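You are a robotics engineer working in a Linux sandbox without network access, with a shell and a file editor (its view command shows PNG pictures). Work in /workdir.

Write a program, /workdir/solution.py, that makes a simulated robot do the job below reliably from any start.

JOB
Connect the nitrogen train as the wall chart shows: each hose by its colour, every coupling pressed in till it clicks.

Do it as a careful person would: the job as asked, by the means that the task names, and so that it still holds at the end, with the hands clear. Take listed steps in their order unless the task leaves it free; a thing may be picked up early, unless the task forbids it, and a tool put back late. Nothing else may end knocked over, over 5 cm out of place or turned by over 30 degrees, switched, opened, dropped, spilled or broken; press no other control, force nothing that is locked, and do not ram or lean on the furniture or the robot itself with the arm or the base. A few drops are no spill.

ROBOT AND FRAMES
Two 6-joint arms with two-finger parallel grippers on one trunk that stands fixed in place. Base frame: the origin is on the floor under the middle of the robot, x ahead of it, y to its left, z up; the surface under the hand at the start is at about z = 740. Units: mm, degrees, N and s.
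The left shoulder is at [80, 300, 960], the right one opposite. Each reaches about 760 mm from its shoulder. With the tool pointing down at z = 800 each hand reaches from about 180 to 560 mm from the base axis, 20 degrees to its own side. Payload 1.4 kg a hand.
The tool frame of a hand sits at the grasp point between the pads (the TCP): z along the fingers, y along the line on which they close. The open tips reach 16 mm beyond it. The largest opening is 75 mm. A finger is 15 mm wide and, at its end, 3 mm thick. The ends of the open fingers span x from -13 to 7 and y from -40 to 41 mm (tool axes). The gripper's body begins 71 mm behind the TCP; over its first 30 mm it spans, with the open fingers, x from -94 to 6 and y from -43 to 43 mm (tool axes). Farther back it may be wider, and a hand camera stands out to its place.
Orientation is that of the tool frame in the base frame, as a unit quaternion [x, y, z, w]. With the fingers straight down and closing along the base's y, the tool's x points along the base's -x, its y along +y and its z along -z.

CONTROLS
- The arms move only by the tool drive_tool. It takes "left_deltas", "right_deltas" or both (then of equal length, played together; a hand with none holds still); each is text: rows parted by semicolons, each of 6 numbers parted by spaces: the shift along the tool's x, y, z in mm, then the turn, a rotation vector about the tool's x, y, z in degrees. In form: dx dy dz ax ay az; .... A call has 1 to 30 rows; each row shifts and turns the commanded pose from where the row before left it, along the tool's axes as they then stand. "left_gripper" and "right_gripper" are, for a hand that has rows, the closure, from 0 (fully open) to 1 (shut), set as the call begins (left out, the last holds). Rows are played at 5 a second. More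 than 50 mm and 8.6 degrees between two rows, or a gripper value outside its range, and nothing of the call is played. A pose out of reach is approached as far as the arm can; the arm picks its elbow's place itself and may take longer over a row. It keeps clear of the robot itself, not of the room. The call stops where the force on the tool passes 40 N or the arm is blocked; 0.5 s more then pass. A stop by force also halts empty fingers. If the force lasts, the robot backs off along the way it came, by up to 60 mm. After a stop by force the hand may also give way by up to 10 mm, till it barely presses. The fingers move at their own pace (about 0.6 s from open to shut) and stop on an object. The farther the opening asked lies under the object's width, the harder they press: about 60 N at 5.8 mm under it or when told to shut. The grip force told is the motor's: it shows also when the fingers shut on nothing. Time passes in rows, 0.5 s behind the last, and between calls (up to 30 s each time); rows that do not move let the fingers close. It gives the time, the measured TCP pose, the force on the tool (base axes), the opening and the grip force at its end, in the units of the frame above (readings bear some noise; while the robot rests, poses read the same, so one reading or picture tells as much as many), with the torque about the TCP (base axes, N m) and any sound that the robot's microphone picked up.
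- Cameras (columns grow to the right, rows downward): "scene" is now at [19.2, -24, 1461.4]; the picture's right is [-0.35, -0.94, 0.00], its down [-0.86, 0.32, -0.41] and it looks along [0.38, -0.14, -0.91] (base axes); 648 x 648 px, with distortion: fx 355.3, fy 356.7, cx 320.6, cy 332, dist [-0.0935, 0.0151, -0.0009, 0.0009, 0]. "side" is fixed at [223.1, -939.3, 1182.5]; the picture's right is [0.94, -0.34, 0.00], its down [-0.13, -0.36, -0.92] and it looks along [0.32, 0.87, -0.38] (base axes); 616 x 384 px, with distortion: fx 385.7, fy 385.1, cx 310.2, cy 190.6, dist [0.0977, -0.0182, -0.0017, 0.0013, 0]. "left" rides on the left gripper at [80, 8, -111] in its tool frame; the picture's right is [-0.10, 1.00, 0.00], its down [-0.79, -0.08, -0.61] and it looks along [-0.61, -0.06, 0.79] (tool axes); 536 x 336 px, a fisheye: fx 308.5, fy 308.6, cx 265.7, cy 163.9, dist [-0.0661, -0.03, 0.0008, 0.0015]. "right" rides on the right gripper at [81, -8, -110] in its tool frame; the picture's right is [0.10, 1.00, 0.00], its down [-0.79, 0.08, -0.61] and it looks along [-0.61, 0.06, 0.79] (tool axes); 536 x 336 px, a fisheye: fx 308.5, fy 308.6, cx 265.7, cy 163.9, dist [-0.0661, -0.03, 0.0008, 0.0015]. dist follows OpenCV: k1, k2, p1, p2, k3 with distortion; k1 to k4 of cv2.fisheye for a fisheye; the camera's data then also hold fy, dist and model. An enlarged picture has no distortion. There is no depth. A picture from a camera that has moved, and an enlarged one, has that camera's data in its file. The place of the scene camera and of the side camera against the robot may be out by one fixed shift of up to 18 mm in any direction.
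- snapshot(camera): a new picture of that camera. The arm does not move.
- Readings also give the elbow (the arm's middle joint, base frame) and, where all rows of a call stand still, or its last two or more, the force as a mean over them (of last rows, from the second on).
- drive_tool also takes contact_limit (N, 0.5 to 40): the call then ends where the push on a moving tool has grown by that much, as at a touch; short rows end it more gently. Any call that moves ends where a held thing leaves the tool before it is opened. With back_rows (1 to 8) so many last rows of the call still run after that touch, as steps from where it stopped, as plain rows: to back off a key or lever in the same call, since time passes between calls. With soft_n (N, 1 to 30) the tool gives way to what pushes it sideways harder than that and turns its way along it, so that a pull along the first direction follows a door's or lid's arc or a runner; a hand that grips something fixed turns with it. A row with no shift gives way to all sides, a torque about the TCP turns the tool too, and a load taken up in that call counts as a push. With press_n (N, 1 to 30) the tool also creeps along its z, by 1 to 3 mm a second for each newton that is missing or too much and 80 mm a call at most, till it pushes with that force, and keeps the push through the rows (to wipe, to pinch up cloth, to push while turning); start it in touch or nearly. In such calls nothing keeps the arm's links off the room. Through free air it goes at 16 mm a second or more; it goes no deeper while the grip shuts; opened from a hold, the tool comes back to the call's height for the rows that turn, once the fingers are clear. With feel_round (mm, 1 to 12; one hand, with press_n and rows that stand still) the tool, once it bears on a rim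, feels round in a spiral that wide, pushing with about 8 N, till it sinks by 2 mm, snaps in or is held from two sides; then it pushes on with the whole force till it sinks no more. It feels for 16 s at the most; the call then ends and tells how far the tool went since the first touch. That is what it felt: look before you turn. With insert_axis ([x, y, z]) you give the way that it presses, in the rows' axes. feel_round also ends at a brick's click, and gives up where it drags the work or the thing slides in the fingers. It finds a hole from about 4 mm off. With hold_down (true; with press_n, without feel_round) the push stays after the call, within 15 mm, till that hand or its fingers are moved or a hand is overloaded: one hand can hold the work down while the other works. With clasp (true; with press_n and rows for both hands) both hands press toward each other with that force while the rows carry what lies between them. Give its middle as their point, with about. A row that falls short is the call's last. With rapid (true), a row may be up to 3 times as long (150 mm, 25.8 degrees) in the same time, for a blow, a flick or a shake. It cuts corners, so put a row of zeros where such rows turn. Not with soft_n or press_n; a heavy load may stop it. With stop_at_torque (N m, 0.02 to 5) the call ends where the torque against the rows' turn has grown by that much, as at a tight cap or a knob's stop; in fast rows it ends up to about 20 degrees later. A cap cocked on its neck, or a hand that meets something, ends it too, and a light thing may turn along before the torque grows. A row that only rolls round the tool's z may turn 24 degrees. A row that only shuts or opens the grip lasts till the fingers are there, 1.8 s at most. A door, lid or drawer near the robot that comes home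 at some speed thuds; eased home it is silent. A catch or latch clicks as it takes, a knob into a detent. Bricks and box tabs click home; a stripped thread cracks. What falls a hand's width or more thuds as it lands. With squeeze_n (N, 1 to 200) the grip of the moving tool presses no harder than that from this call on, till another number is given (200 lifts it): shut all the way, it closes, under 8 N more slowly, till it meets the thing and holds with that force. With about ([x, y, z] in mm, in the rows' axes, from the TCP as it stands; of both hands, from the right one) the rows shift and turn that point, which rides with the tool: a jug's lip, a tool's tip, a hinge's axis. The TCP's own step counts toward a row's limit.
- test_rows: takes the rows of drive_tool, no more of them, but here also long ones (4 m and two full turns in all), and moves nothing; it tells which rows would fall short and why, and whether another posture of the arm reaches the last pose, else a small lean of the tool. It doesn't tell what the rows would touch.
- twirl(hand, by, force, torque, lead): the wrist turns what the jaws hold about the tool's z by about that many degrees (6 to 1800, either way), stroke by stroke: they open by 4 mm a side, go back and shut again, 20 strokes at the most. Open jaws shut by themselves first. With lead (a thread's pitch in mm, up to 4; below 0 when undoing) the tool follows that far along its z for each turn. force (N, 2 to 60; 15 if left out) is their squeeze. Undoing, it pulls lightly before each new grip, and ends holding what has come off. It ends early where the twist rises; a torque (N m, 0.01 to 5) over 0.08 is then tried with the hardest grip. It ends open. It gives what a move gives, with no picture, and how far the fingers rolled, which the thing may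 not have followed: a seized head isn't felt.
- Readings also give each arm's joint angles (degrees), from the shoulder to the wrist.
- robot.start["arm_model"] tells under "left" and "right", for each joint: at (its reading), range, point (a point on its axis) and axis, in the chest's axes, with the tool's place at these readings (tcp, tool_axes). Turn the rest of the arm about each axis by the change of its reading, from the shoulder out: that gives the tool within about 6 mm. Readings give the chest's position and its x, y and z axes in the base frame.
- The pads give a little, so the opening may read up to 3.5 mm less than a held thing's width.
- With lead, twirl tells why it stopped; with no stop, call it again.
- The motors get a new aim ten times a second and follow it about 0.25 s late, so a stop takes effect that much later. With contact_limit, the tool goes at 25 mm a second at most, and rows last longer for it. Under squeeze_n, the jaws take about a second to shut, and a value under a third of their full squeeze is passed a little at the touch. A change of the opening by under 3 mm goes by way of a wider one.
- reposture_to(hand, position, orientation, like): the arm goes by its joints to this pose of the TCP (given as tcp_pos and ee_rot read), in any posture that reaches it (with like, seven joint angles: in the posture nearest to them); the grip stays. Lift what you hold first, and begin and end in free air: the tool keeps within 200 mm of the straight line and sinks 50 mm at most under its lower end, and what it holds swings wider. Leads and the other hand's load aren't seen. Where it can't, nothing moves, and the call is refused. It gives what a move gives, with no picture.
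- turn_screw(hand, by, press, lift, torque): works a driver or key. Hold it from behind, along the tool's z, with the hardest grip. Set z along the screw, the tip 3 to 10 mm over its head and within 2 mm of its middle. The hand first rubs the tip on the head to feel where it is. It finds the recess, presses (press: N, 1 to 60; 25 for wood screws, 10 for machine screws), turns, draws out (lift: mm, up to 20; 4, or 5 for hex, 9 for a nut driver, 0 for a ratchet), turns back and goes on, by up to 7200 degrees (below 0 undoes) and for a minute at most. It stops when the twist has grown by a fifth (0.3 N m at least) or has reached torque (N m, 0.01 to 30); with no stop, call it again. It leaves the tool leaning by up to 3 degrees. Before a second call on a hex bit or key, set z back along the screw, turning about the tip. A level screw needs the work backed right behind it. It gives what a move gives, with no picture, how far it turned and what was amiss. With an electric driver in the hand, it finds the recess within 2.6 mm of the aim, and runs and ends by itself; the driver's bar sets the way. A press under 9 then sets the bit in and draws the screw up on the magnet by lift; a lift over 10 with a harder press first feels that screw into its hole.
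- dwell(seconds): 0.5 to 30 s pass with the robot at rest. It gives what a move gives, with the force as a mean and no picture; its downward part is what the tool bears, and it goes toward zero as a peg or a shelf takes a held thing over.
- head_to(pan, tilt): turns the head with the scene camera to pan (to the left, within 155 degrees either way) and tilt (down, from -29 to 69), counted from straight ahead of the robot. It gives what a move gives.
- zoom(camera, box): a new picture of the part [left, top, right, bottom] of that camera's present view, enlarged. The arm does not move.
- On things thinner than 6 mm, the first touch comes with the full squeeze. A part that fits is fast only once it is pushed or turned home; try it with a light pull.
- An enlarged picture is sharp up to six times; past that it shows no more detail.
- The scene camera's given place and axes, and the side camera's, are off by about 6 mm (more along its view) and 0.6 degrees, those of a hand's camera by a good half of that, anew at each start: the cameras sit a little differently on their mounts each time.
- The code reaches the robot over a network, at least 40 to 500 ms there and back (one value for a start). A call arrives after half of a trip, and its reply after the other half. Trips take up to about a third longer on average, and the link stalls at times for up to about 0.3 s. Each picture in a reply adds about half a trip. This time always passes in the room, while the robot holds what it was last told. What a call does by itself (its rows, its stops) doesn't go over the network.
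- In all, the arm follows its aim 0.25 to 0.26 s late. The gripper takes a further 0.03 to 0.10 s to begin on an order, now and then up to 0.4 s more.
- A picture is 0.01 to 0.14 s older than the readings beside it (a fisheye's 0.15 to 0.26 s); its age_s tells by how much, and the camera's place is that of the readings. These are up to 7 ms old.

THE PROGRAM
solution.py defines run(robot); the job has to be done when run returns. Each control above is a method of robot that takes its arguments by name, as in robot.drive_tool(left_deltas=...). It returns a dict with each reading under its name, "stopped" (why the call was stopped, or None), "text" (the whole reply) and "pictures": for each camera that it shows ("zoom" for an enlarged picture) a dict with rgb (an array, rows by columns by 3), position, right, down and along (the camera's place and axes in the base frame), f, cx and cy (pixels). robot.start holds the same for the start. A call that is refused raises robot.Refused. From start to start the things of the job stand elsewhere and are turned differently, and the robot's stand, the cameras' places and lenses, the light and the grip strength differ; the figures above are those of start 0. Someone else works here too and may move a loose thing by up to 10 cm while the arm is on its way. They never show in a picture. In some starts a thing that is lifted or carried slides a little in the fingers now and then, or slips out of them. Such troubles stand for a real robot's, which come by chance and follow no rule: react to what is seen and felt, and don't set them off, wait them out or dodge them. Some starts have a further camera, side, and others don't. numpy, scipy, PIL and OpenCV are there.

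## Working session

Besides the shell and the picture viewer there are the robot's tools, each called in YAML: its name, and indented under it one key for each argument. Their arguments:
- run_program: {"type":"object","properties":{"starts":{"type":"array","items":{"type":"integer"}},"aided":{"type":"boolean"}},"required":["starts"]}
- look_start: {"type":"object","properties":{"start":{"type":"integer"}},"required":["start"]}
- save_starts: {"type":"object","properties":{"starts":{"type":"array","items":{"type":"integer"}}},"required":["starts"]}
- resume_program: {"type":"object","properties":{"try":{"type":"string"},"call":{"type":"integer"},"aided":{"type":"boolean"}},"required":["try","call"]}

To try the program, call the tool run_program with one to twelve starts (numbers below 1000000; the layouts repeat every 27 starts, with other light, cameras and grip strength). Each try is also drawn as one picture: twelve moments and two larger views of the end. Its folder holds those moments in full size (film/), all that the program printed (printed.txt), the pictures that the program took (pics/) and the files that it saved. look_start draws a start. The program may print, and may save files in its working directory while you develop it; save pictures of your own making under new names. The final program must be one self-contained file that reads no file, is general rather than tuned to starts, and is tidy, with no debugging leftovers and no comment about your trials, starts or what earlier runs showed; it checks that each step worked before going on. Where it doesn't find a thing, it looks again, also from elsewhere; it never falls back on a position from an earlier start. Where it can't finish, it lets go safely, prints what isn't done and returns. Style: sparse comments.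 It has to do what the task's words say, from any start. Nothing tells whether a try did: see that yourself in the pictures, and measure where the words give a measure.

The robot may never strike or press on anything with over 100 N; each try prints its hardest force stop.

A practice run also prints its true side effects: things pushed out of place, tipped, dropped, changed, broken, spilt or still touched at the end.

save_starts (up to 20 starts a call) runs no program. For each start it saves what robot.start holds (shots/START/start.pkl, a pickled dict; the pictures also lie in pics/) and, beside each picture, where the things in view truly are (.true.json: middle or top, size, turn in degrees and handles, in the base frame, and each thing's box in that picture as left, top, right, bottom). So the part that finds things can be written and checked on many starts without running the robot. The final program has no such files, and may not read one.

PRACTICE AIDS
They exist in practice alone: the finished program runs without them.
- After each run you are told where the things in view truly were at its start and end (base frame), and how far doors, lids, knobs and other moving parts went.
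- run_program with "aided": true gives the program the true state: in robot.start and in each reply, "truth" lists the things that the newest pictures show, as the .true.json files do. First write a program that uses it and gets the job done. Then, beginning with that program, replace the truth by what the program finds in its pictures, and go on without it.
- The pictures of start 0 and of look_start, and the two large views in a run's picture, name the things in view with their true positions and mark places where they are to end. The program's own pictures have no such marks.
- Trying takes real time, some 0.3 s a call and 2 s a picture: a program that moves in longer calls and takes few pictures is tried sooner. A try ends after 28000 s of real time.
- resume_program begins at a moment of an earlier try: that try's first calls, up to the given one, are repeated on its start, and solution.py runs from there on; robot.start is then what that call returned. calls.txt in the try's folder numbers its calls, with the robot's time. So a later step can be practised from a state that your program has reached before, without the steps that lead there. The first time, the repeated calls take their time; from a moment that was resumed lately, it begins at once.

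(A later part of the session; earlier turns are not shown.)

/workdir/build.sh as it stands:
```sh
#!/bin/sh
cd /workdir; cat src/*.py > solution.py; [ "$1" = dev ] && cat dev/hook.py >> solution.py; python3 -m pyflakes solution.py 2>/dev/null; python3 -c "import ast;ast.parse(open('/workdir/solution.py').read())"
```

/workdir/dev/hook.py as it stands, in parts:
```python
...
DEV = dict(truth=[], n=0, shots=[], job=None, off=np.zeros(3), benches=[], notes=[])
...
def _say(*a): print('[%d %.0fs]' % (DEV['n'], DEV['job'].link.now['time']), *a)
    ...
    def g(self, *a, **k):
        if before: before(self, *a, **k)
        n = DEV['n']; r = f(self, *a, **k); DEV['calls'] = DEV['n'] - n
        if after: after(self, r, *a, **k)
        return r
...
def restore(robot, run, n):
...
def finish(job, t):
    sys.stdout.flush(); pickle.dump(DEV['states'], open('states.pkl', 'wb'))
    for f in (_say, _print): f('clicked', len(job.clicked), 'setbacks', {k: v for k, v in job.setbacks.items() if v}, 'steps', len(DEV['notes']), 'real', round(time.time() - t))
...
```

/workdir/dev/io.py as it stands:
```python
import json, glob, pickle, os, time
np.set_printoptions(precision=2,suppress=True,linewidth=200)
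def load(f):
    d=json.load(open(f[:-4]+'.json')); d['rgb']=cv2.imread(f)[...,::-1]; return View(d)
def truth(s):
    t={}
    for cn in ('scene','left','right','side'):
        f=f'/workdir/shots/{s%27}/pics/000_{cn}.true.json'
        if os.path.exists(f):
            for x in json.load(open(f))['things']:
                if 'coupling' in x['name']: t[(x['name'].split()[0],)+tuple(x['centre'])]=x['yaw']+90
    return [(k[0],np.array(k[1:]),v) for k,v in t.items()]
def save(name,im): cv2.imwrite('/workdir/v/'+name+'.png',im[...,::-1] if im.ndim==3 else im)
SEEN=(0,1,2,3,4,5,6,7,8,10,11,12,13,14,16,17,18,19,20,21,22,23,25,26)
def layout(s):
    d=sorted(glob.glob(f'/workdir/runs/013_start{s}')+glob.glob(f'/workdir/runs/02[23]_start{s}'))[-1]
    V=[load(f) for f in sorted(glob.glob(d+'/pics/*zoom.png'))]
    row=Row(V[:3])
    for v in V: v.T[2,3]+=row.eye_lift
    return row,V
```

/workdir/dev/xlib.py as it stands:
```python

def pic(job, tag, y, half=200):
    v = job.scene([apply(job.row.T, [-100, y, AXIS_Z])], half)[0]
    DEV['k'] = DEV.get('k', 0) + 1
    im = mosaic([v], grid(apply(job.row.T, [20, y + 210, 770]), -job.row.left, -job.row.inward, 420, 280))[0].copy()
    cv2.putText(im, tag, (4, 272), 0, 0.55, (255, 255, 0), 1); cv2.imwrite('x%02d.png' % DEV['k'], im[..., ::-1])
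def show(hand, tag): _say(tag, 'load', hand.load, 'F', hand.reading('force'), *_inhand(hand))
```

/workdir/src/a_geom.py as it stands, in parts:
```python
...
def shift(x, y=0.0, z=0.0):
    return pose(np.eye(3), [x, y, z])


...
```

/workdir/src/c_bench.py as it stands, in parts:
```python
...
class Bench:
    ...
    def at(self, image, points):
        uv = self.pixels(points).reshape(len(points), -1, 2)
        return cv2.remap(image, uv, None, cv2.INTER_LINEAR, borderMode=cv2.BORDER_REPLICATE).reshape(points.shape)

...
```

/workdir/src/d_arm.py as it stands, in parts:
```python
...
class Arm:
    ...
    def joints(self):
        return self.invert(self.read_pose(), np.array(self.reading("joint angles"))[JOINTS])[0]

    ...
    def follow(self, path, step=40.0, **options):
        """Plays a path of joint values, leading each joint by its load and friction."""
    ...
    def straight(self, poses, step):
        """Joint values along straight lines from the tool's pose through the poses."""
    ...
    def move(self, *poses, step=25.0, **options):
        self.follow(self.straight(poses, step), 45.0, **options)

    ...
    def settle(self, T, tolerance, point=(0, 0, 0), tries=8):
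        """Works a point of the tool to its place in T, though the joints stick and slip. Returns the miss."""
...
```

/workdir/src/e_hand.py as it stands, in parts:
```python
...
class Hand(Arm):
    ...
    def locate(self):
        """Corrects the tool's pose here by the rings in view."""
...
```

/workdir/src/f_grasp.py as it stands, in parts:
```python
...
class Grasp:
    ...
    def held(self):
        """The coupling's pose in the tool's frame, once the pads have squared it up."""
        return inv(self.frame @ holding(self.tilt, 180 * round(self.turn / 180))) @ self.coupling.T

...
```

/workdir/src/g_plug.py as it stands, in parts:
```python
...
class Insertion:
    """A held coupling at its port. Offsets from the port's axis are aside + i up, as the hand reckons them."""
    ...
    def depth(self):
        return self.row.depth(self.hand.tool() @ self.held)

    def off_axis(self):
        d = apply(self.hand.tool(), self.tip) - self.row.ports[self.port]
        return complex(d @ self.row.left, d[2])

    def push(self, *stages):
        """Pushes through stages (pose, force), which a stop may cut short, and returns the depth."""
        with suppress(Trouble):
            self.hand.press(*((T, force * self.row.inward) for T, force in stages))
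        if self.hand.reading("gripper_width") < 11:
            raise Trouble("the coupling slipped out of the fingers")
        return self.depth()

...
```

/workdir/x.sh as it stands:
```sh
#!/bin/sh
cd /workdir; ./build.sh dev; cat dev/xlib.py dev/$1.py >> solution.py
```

View /workdir/v/s0.png

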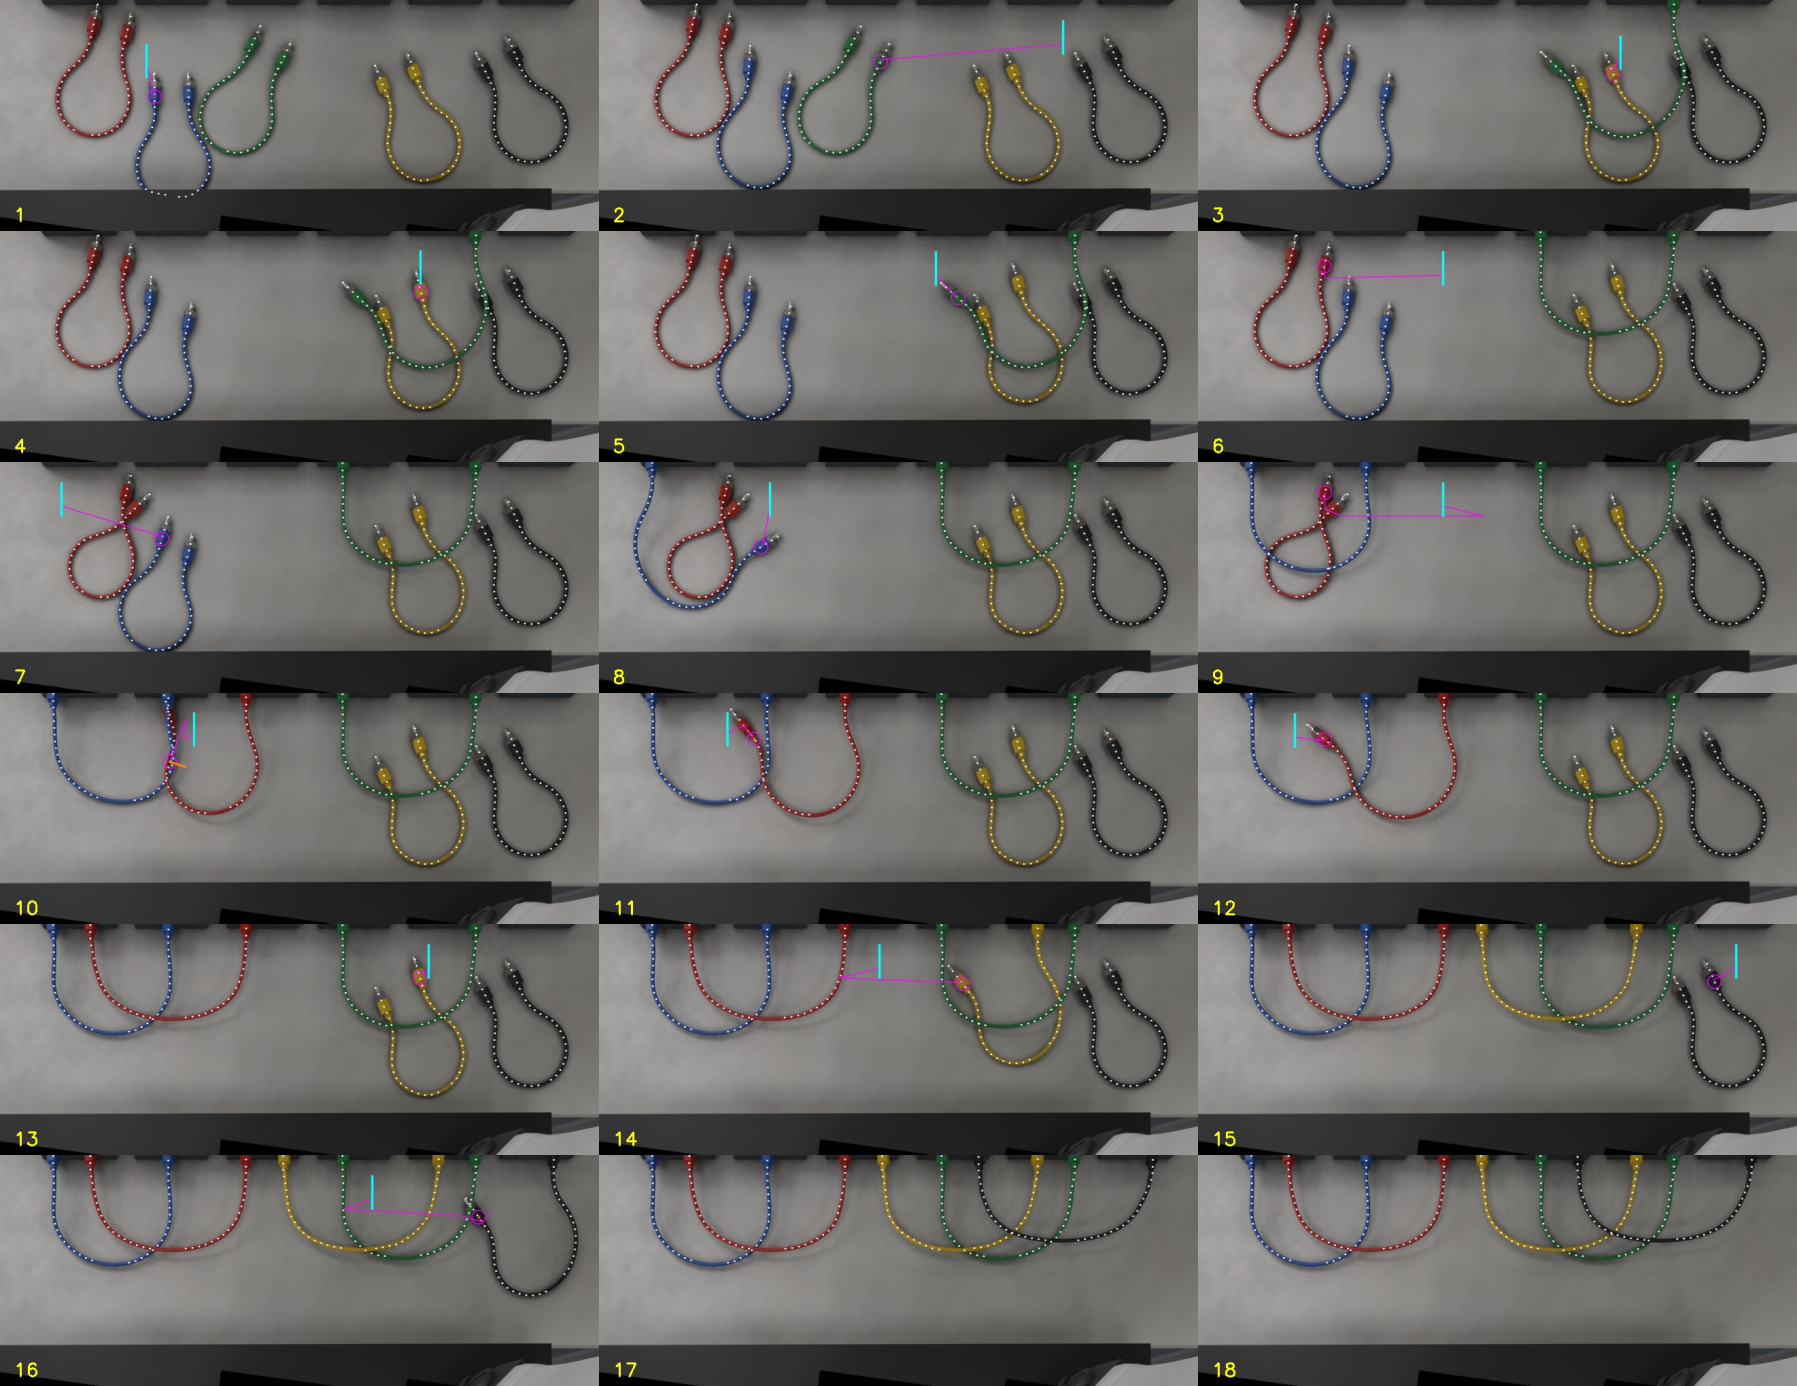

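View /workdir/v/s.png

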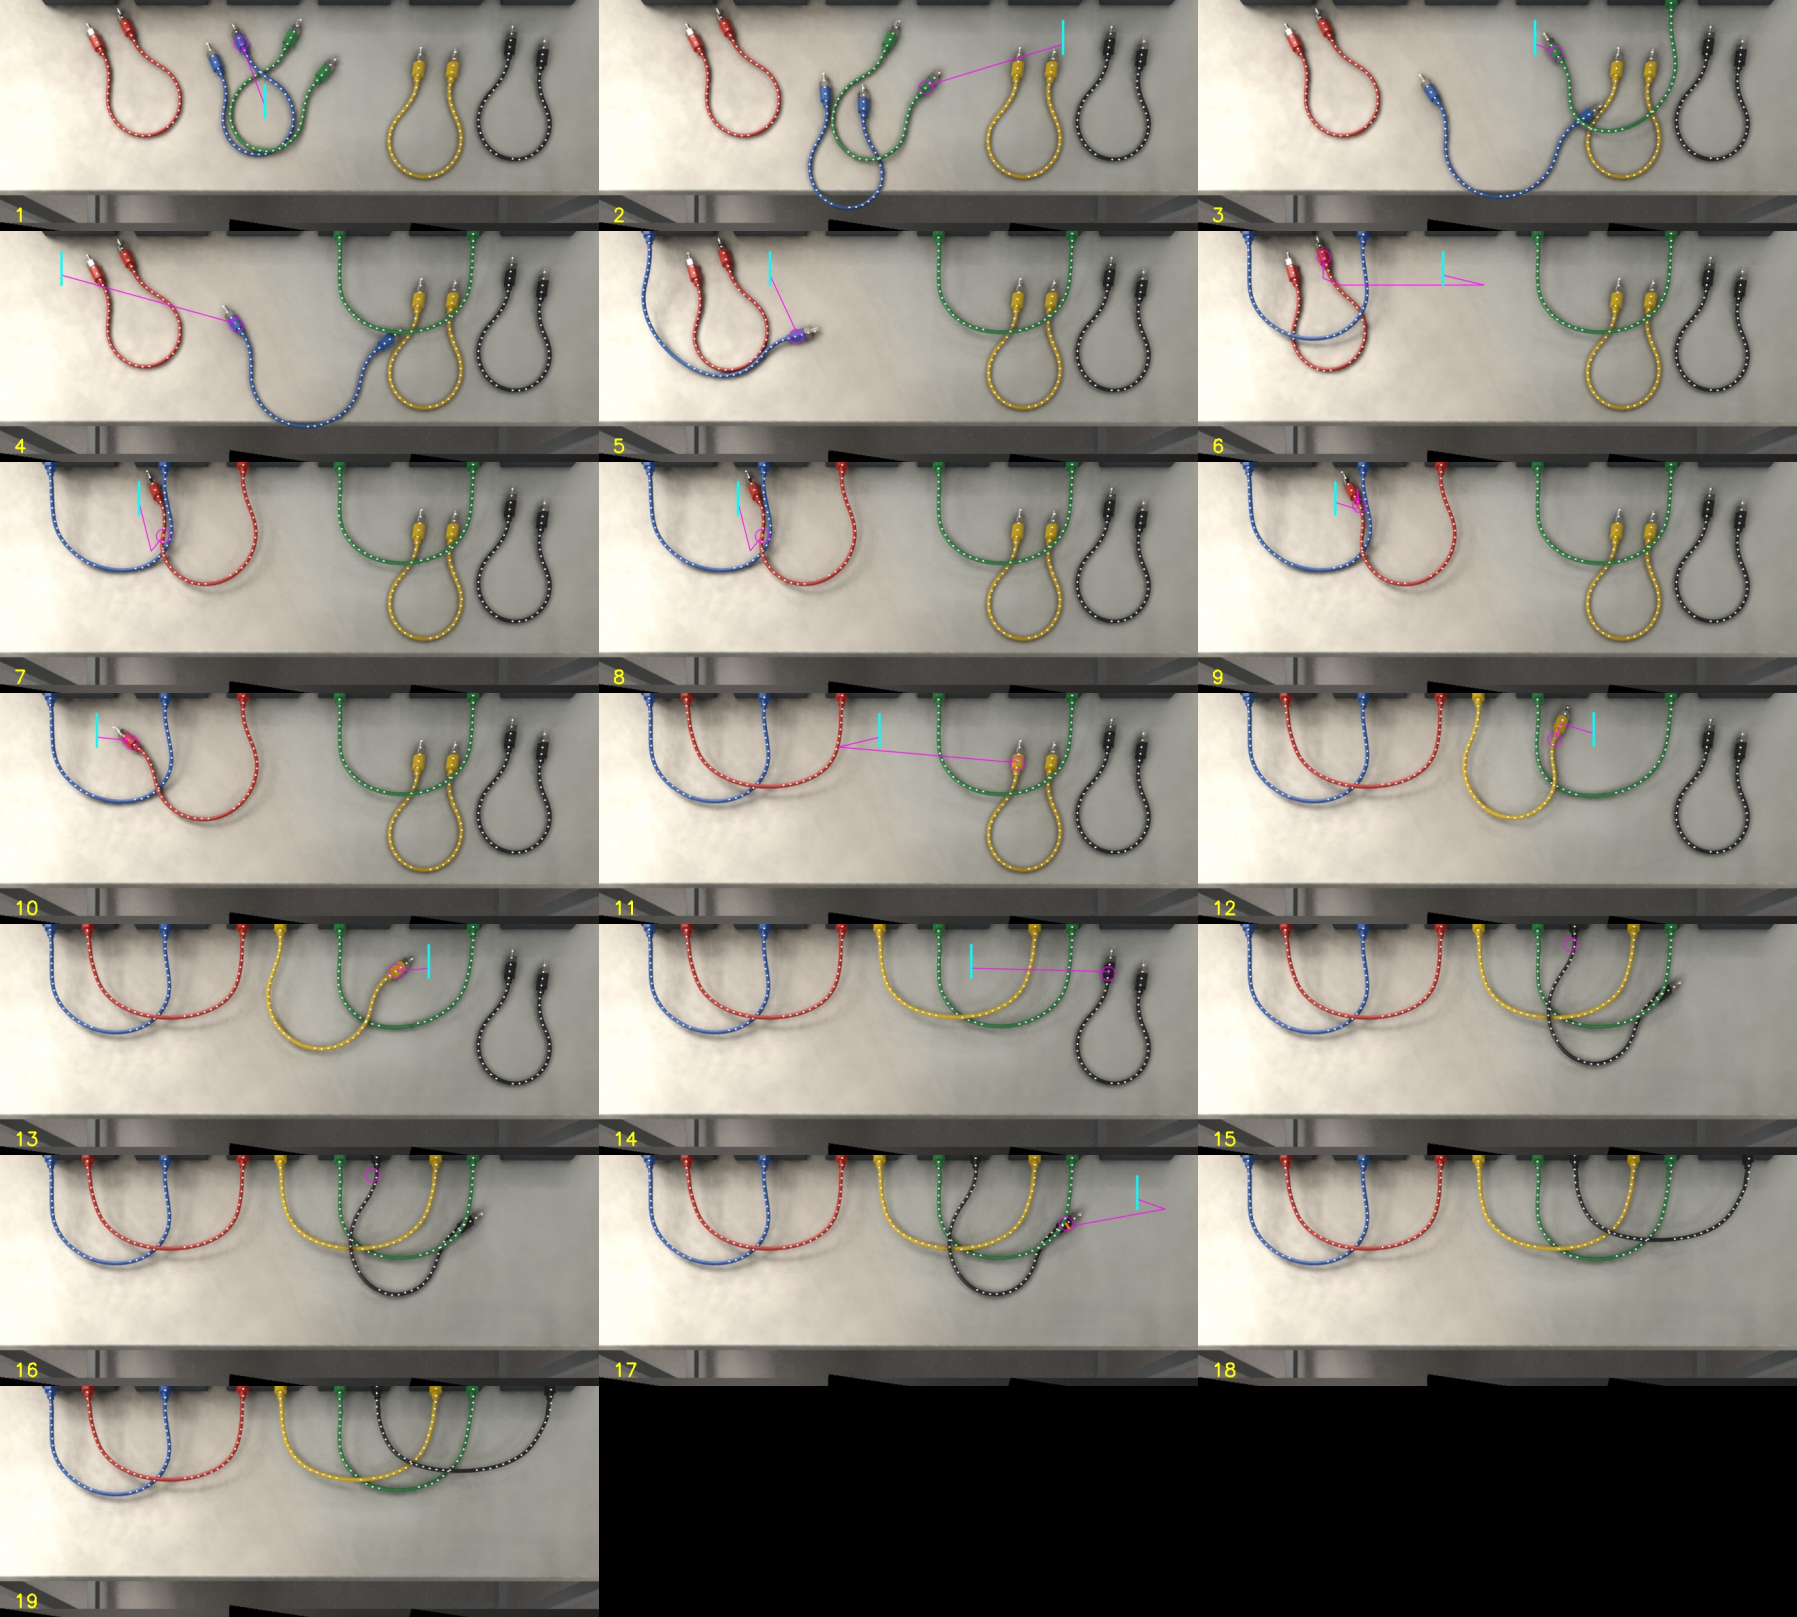

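```bash
cd /workdir && sed -n 170,172p runs/025_start0/calls.txt | cut -c1-300; cat > dev/t17.py <<'EOF'
import glob, sys, os
os.chdir('/tmp')
for f in sorted(glob.glob('/workdir/src/*.py'))+['/workdir/dev/hook.py','/workdir/dev/io.py']: exec(open(f).read())
print=_print
S=pickle.load(open('/workdir/runs/%s/states.pkl'%sys.argv[1],'rb'))
for n in range(int(sys.argv[2]),int(sys.argv[3])):
    h=S[n]['hands'][int(sys.argv[4])]; print(n,h['aim'],h['load'],round(h['pull'],1),h['adrift'],h['local'])
print(h['range'].T)
EOF
python3 dev/t17.py 025_start0 168 198 0
```

```text
170 225.9 s drive_tool
171 226.1 s snapshot
172 227.7 s drive_tool
168 [ 47.06  23.51 124.7   -5.68 116.72  28.06] [ 0.19  0.08 -0.29  0.28  0.34  0.1 ] 0.5 False [ 0.34  0.22 -0.12 -0.04 -0.   -0.  ]
169 [ 55.52  36.09 102.28  11.14 124.92  42.22] [ 0.19  0.36 -0.78  0.3   0.34  0.47] 0.2 False [ 0.34  0.22 -0.12 -0.04 -0.   -0.  ]
170 [ 55.86  43.79  98.48   8.35 125.54  44.04] [ 0.09  0.36 -0.53 -0.2   0.34  0.27] 0.6 False [0. 0. 0. 0. 0. 0.]
171 [ 55.86  43.79  98.48   8.35 125.54  44.04] [ 0.09  0.36 -0.53 -0.2   0.34  0.27] 0.6 False [-1.7  -0.52 -0.32  0.03  0.02 -0.39]
172 [ 53.13  45.05  93.32  10.73 123.86  41.53] [ 0.02  0.36 -0.53 -0.13 -0.1  -0.03] 0.5 False [-1.7  -0.52 -0.32  0.03  0.02 -0.39]
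173 [ 52.25  45.87  91.84  10.99 123.01  40.38] [ 0.02  0.36 -0.53 -0.13 -0.1  -0.03] 0.7 False [-1.7  -0.52 -0.32  0.03  0.02 -0.39]
174 [ 51.72  44.99  91.86   8.23 125.14  40.75] [ 0.02  0.36 -0.53 -0.13 -0.1  -0.03] 0.7 False [-1.7  -0.52 -0.32  0.03  0.02 -0.39]
175 [ 50.27  45.14  90.43   5.34 127.2   40.29] [ 0.02  0.36 -0.53 -0.13 -0.1  -0.03] 0.7 False [-1.7  -0.52 -0.32  0.03  0.02 -0.39]
176 [ 52.57  45.12  92.47  10.43 123.45  40.85] [ 0.02  0.36 -0.53 -0.13 -0.1  -0.03] 0.7 False [-1.7  -0.52 -0.32  0.03  0.02 -0.39]
177 [ 53.62  43.65  94.42   9.7  124.26  42.06] [ 0.09 -0.39 -0.53 -0.13  0.14  0.1 ] 1.3 False [-1.7  -0.52 -0.32  0.03  0.02 -0.39]
178 [ 53.49  42.71  93.27  11.04 124.51  42.06] [ 0.09 -0.5  -0.53 -0.13  0.32  0.1 ] 1.6 False [-1.7  -0.52 -0.32  0.03  0.02 -0.39]
179 [ 52.31  44.82  91.78  11.08 123.43  40.52] [ 0.09 -0.5  -0.53 -0.13  0.32  0.1 ] 0.4 False [-1.7  -0.52 -0.32  0.03  0.02 -0.39]
180 [ 51.73  44.    91.7    8.48 125.53  40.83] [ 0.09 -0.5  -0.53 -0.13  0.32  0.1 ] 0.4 False [-1.7  -0.52 -0.32  0.03  0.02 -0.39]
181 [ 50.31  44.13  90.32   5.59 127.61  40.4 ] [ 0.09 -0.5  -0.53 -0.13  0.32  0.1 ] 0.4 False [-1.7  -0.52 -0.32  0.03  0.02 -0.39]
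182 [ 52.61  44.1   92.36  10.68 123.86  40.95] [ 0.09 -0.5  -0.53 -0.13  0.32  0.1 ] 0.4 False [-1.7  -0.52 -0.32  0.03  0.02 -0.39]
183 [ 53.68  42.6   94.37   9.94 124.68  42.2 ] [ 0.13 -0.59 -0.52 -0.13  0.32  0.17] 1.8 False [-1.7  -0.52 -0.32  0.03  0.02 -0.39]
184 [ 53.51  42.93  93.84  11.04 123.84  41.99] [ 0.13 -0.59 -0.52 -0.13  0.07  0.17] 1.8 False [-1.7  -0.52 -0.32  0.03  0.02 -0.39]
185 [ 52.36  44.74  91.79  10.93 123.19  40.59] [ 0.13 -0.59 -0.52 -0.13  0.07  0.17] 0.2 False [-1.7  -0.52 -0.32  0.03  0.02 -0.39]
186 [ 51.79  43.9   91.73   8.48 125.3   40.91] [ 0.13 -0.59 -0.52 -0.13  0.07  0.17] 0.2 False [-1.7  -0.52 -0.32  0.03  0.02 -0.39]
187 [ 50.34  44.06  90.3    5.59 127.35  40.45] [ 0.13 -0.59 -0.52 -0.13  0.07  0.17] 0.2 False [-1.7  -0.52 -0.32  0.03  0.02 -0.39]
188 [ 52.64  44.04  92.34  10.68 123.61  41.01] [ 0.13 -0.59 -0.52 -0.13  0.07  0.17] 0.2 False [-1.7  -0.52 -0.32  0.03  0.02 -0.39]
189 [ 53.73  42.51  94.37   9.94 124.43  42.26] [ 0.13 -0.63  0.04 -0.13  0.12  0.17] 1.5 False [-1.7  -0.52 -0.32  0.03  0.02 -0.39]
190 [ 53.17  43.    94.94  10.8  124.16  41.75] [ 0.13 -0.63  0.33 -0.13  0.12  0.17] 1.3 False [-1.7  -0.52 -0.32  0.03  0.02 -0.39]
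191 [ 53.39  43.23  94.39  11.27 123.97  41.88] [ 0.13 -0.63  0.33  0.16  0.12  0.17] 1.5 False [-1.7  -0.52 -0.32  0.03  0.02 -0.39]
192 [ 53.49  43.24  94.48  11.51 124.56  41.79] [ 0.13 -0.63  0.33  0.16  0.17  0.17] 1.5 False [-1.7  -0.52 -0.32  0.03  0.02 -0.39]
193 [ 52.36  44.69  92.64  10.45 123.28  40.59] [ 0.13 -0.63  0.33  0.16  0.17  0.17] 0.2 False [-1.7  -0.52 -0.32  0.03  0.02 -0.39]
194 [ 51.79  43.85  92.59   8.77 125.39  40.91] [ 0.13 -0.63  0.33  0.16  0.17  0.17] 0.2 False [-1.7  -0.52 -0.32  0.03  0.02 -0.39]
195 [ 50.37  43.98  91.2    5.88 127.46  40.48] [ 0.13 -0.63  0.33  0.16  0.17  0.17] 0.2 False [-1.7  -0.52 -0.32  0.03  0.02 -0.39]
196 [ 52.67  43.96  93.24  10.97 123.72  41.04] [ 0.13 -0.63  0.33  0.16  0.17  0.17] 0.2 False [-1.7  -0.52 -0.32  0.03  0.02 -0.39]
197 [ 53.73  42.47  95.22  10.23 124.53  42.26] [ 0.13 -0.93  0.6  -0.74  0.17  0.17] 1.5 False [-1.7  -0.52 -0.32  0.03  0.02 -0.39]
[[-148.  -88.    2.  -88.    2. -118.]
 [ 173.  118.  175.   88.  178.  118.]]
```

```bash
cd /workdir && cat > dev/x6.py <<'EOF'
def run(robot):
    job = restore(robot, '025_start0', 171); g = DEV['g']; hand = g.hand; held = g.held(); t0 = time.time(); DEV['pr'] = []
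    def creep(T, gain):
        path = hand.straight([T], 2.5); q0 = hand.joints(); load = hand.load
        hand.follow(path, 45.0)
        q = hand.joints(); moved = (np.abs(path[-1] - q0) > 0.25) & ((q - q0) * np.sign(path[-1] - q0) > 0.1)
        hand.load = np.where(moved, load + gain * (path[-1] - q), hand.load)
    for port in (3, 1):
        I = Insertion(hand, held, port)
        hand.move(I.at(-28), step=17); hand.settle(I.at(-26), [5, 2.5, 3], I.tip, tries=3); hand.locate()
        for v in (1, 2, 3):
            out = []
            for k in range(5):
                want = I.offset = 6.5 * np.exp(1j * (k * 2.5 + v))
                side = (lambda s: shift(0, s)) if v == 3 else (lambda s: np.eye(4))
                hand.move(side(7) @ I.at(-15), step=6)
                creep(side(3) @ I.at(-9), 0.9); creep(I.at(-4), 0.6); e1 = I.off_axis() - want
                load = hand.load
                if v == 2: hand.settle(I.at(-4), [3, 1.1, 1.1], I.tip, tries=4); hand.load = load
                e2 = I.off_axis() - want
                hand.move(I.at(3), step=2.5); hand.load = load; e3 = I.off_axis() - want
                touch = I.push((I.at(max(I.depth(), 1) + 2), 3)); e4 = I.off_axis() - want
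                _say('port', port, 'v', v, np.round([e1, e2, e3, e4], 1), '%.1f' % touch, load)
                hand.move(I.at(-5), step=6); hand.load = load
    finish(job, t0)
EOF
./x.sh x6
```

```text
(no output)
```

resume_program:
  try: "025_start0"
  call: 171

```text
start 0: the program ran to its end; ended at 468 s after 202 calls; force stops 0; side effects: train red hose b is still touched; picture: runs/026_start0/film.png
truly, at the start (base frame, mm): blue hose middle [230.0, 51.0, 743.0]; blue coupling middle [332.0, 77.0, 747.0], turned -90.0 degrees; blue coupling middle [332.0, 27.0, 747.0], turned -89.0 degrees; red hose middle [329.0, 166.0, 743.0]; red coupling middle [434.0, 165.0, 747.0], turned -105.0 degrees; red coupling middle [421.0, 116.0, 747.0], turned -105.0 degrees; yellow hose middle [261.0, -318.0, 743.0]; yellow coupling middle [346.0, -256.0, 747.0], turned -68.0 degrees; yellow coupling middle [364.0, -303.0, 747.0], turned -68.0 degrees; green hose middle [301.0, -46.0, 743.0]; green coupling middle [404.0, -68.0, 747.0], turned -116.0 degrees; green coupling middle [381.0, -113.0, 747.0], turned -116.0 degrees; black hose middle [287.0, -476.0, 743.0]; black coupling middle [366.0, -407.0, 747.0], turned -63.0 degrees; black coupling middle [389.0, -452.0, 747.0], turned -62.0 degrees
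truly, at the end (base frame, mm): blue hose middle [252.0, 76.0, 743.0]; blue coupling middle [360.0, 63.0, 747.0], turned -108.0 degrees; blue coupling middle [336.0, 27.0, 747.0], turned -103.0 degrees; red hose middle [336.0, 182.0, 755.0]; red coupling middle [423.0, 142.0, 747.0], turned -126.0 degrees; red coupling middle [428.0, 166.0, 782.0], turned -90.0 degrees; yellow hose middle [277.0, -325.0, 743.0]; yellow coupling middle [349.0, -258.0, 747.0], turned -67.0 degrees; yellow coupling middle [393.0, -311.0, 747.0], turned -72.0 degrees; green hose middle [352.0, -285.0, 765.0]; green coupling middle [448.0, -192.0, 781.0], turned -89.0 degrees; green coupling middle [448.0, -378.0, 782.0], turned -91.0 degrees; black hose middle [287.0, -476.0, 743.0]; black coupling middle [366.0, -407.0, 747.0], turned -63.0 degrees; black coupling middle [389.0, -452.0, 747.0], turned -62.0 degrees
clicked 2 setbacks {'blue': 0.5, 'yellow': 1.0} steps 0 real 744
```

```bash
cd /workdir; cat runs/026_start0/log.txt | cut -c1-200
```

```text
[181 236s] port 3 v 1 [ 0.2+0.1j  0.2+0.1j -1.6-0.9j -1.2-0.4j] 2.9 [ 0.1  0.4 -0.7  0.1  0.   0.4]
[187 243s] port 3 v 1 [-0.2-0.9j -0.2-0.9j  0.3-1.6j  0.6-0.2j] 2.5 [ 0.1  0.2 -0.1  0.1  0.1  0.2]
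[193 250s] port 3 v 1 [1.9+1.8j 1.9+1.8j 2.4-1.1j 2.8+0.1j] 2.7 [ 0.1 -0.  -0.1  0.1 -0.   0.1]
[199 258s] port 3 v 1 [-0.9+4.3j -0.9+4.3j  0.2-0.7j  0.6+0.6j] 2.8 [ 0.  -0.1 -0.  -0.4 -0.1  0.2]
[205 265s] port 3 v 1 [-3.2+6.6j -3.2+6.6j -1.8+0.5j -1.5+1.5j] 2.7 [ 0.1  0.  -0.4 -0.2 -0.   0.3]
[215 276s] port 3 v 2 [-1.4+2.1j -0. +0.1j -4.4+0.8j -3.5+1.8j] 3.2 [ 0.1 -0.1 -0.1 -0.5  0.1  0. ]
[221 283s] port 3 v 2 [-0.4-0.j -0.4-0.j -2. -0.j -1.4+1.j] 2.8 [ 0.   0.4 -1.   0.6 -0.2  0.4]
[231 294s] port 3 v 2 [-5.5+7.j  -1.1+0.7j  3.5-2.7j  4. -1.4j] 2.5 [0.1 0.1 0.1 0.3 0.4 0.2]
[239 303s] port 3 v 2 [1.8+0.2j 0.6-0.4j 3.6-2.9j 4. -2.1j] 2.5 [ 0.2  0.1  0.3 -0.1  0.2  0.1]
[248 314s] port 3 v 2 [-1.8+4.j  -0.7+1.j   0.1+0.2j  0.9+0.9j] 2.7 [ 0.1  0.2 -0.3 -0.3  0.3  0.1]
[254 321s] port 3 v 3 [ 0.3+1.5j  0.3+1.5j -1.4+0.5j -0.8+1.1j] 2.7 [ 0.1  0.1 -0.4  0.1  0.2  0.3]
[260 329s] port 3 v 3 [-1.6+3.7j -1.6+3.7j  0.6+1.7j  1.2+2.7j] 2.5 [ 0.1 -0.1 -0.2 -0.1  0.2  0.3]
[266 336s] port 3 v 3 [-0.2-1.j  -0.2-1.j   0.7-0.2j  1.1+0.9j] 2.9 [-0.  -0.1  0.3 -0.5  0.1 -0.1]
[272 344s] port 3 v 3 [0.2+0.5j 0.2+0.5j 1.5+0.9j 1.9+2.j ] 2.4 [ 0.1  0.  -0.6  0.8 -0.1  0.3]
[278 351s] port 3 v 3 [ 0.9+2.8j  0.9+2.8j -0.3+0.6j  0.4+0.8j] 2.8 [ 0.1  0.1 -0.9  0.8 -0.1  0.3]
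[286 362s] port 1 v 1 [-0.7+0.8j -0.7+0.8j  0.8-2.2j  1.2-0.9j] 2.0 [ 0.1 -0.3 -0.2  0.1 -0.1  0.3]
[292 369s] port 1 v 1 [-1. +0.4j -1. +0.4j  0.5-1.6j  0.8-0.4j] 1.8 [ 0.3 -0.2 -0.  -0.2  0.1  0. ]
[298 376s] port 1 v 1 [-2.9+3.8j -2.9+3.8j -3.8+1.1j -4.6+3.j ] 3.7 [ 0.2 -0.2 -0.3 -0.2  0.1  0.3]
[304 384s] port 1 v 1 [-0.6-0.6j -0.6-0.6j  0.3-1.3j  0.6-0.4j] 2.0 [ 0.1 -0.2 -0.1  0.1  0.2  0.1]
[310 391s] port 1 v 1 [-2.2+1.7j -2.2+1.7j  0.8-0.8j  0.8-0.j ] 1.7 [ 0.3 -0.3 -0.1 -0.   0.3  0.1]
[316 398s] port 1 v 2 [-0.7-0.5j -0.7-0.5j  0.3-0.2j  0.6+1.2j] 1.9 [ 0.4 -0.4  0.1  0.3  0.7  0.2]
[324 408s] port 1 v 2 [-2.1+4.1j -0.4-0.7j -0.7-2.6j -0.5-1.7j] 2.0 [ 0.1 -0.1 -0.3 -0.1 -0.1 -0. ]
[330 415s] port 1 v 2 [-0.3-0.4j -0.3-0.4j  0.5-1.8j  0.9-0.8j] 1.9 [ 0.2 -0.2 -0.1 -0.   0.2  0.2]
[336 422s] port 1 v 2 [0.5-0.6j 0.5-0.6j 0.8-3.2j 1.5-2.1j] 2.0 [ 0.1  0.  -0.  -0.2  0.1  0.2]
[342 430s] port 1 v 2 [0.4+0.4j 0.4+0.4j 0.6-2.j  0.6-1.2j] 1.9 [ 0.4 -0.2 -0.2  0.4  0.1  0.2]
[348 437s] port 1 v 3 [-0.3+1.3j -0.3+1.3j -0.3-0.4j  0. +0.8j] 1.9 [ 0.4 -0.2 -0.4  0.3  0.6  0.2]
[354 445s] port 1 v 3 [0.8-0.6j 0.8-0.6j 0. -1.5j 1. -1.j ] 1.9 [ 0.4 -0.4  0.2 -0.2  0.5  0.1]
[360 452s] port 1 v 3 [2.2-0.1j 2.2-0.1j 1.4-1.j  2.1-0.2j] 2.2 [ 0.2 -0.4 -0.1  0.3  0.5  0.4]
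[366 459s] port 1 v 3 [0.8+0.5j 0.8+0.5j 1.2-1.2j 1.4+0.1j] 2.0 [ 0.5 -0.3 -0.2  0.7  0.4  0.2]
[372 467s] port 1 v 3 [2.3-1.3j 2.3-1.3j 0.6-0.7j 1. +0.1j] 2.1 [ 0.3 -0.3 -0.   0.2  0.4  0.4]
[373 468s] clicked 2 setbacks {'blue': 0.5, 'yellow': 1.0} steps 0 real 744
```

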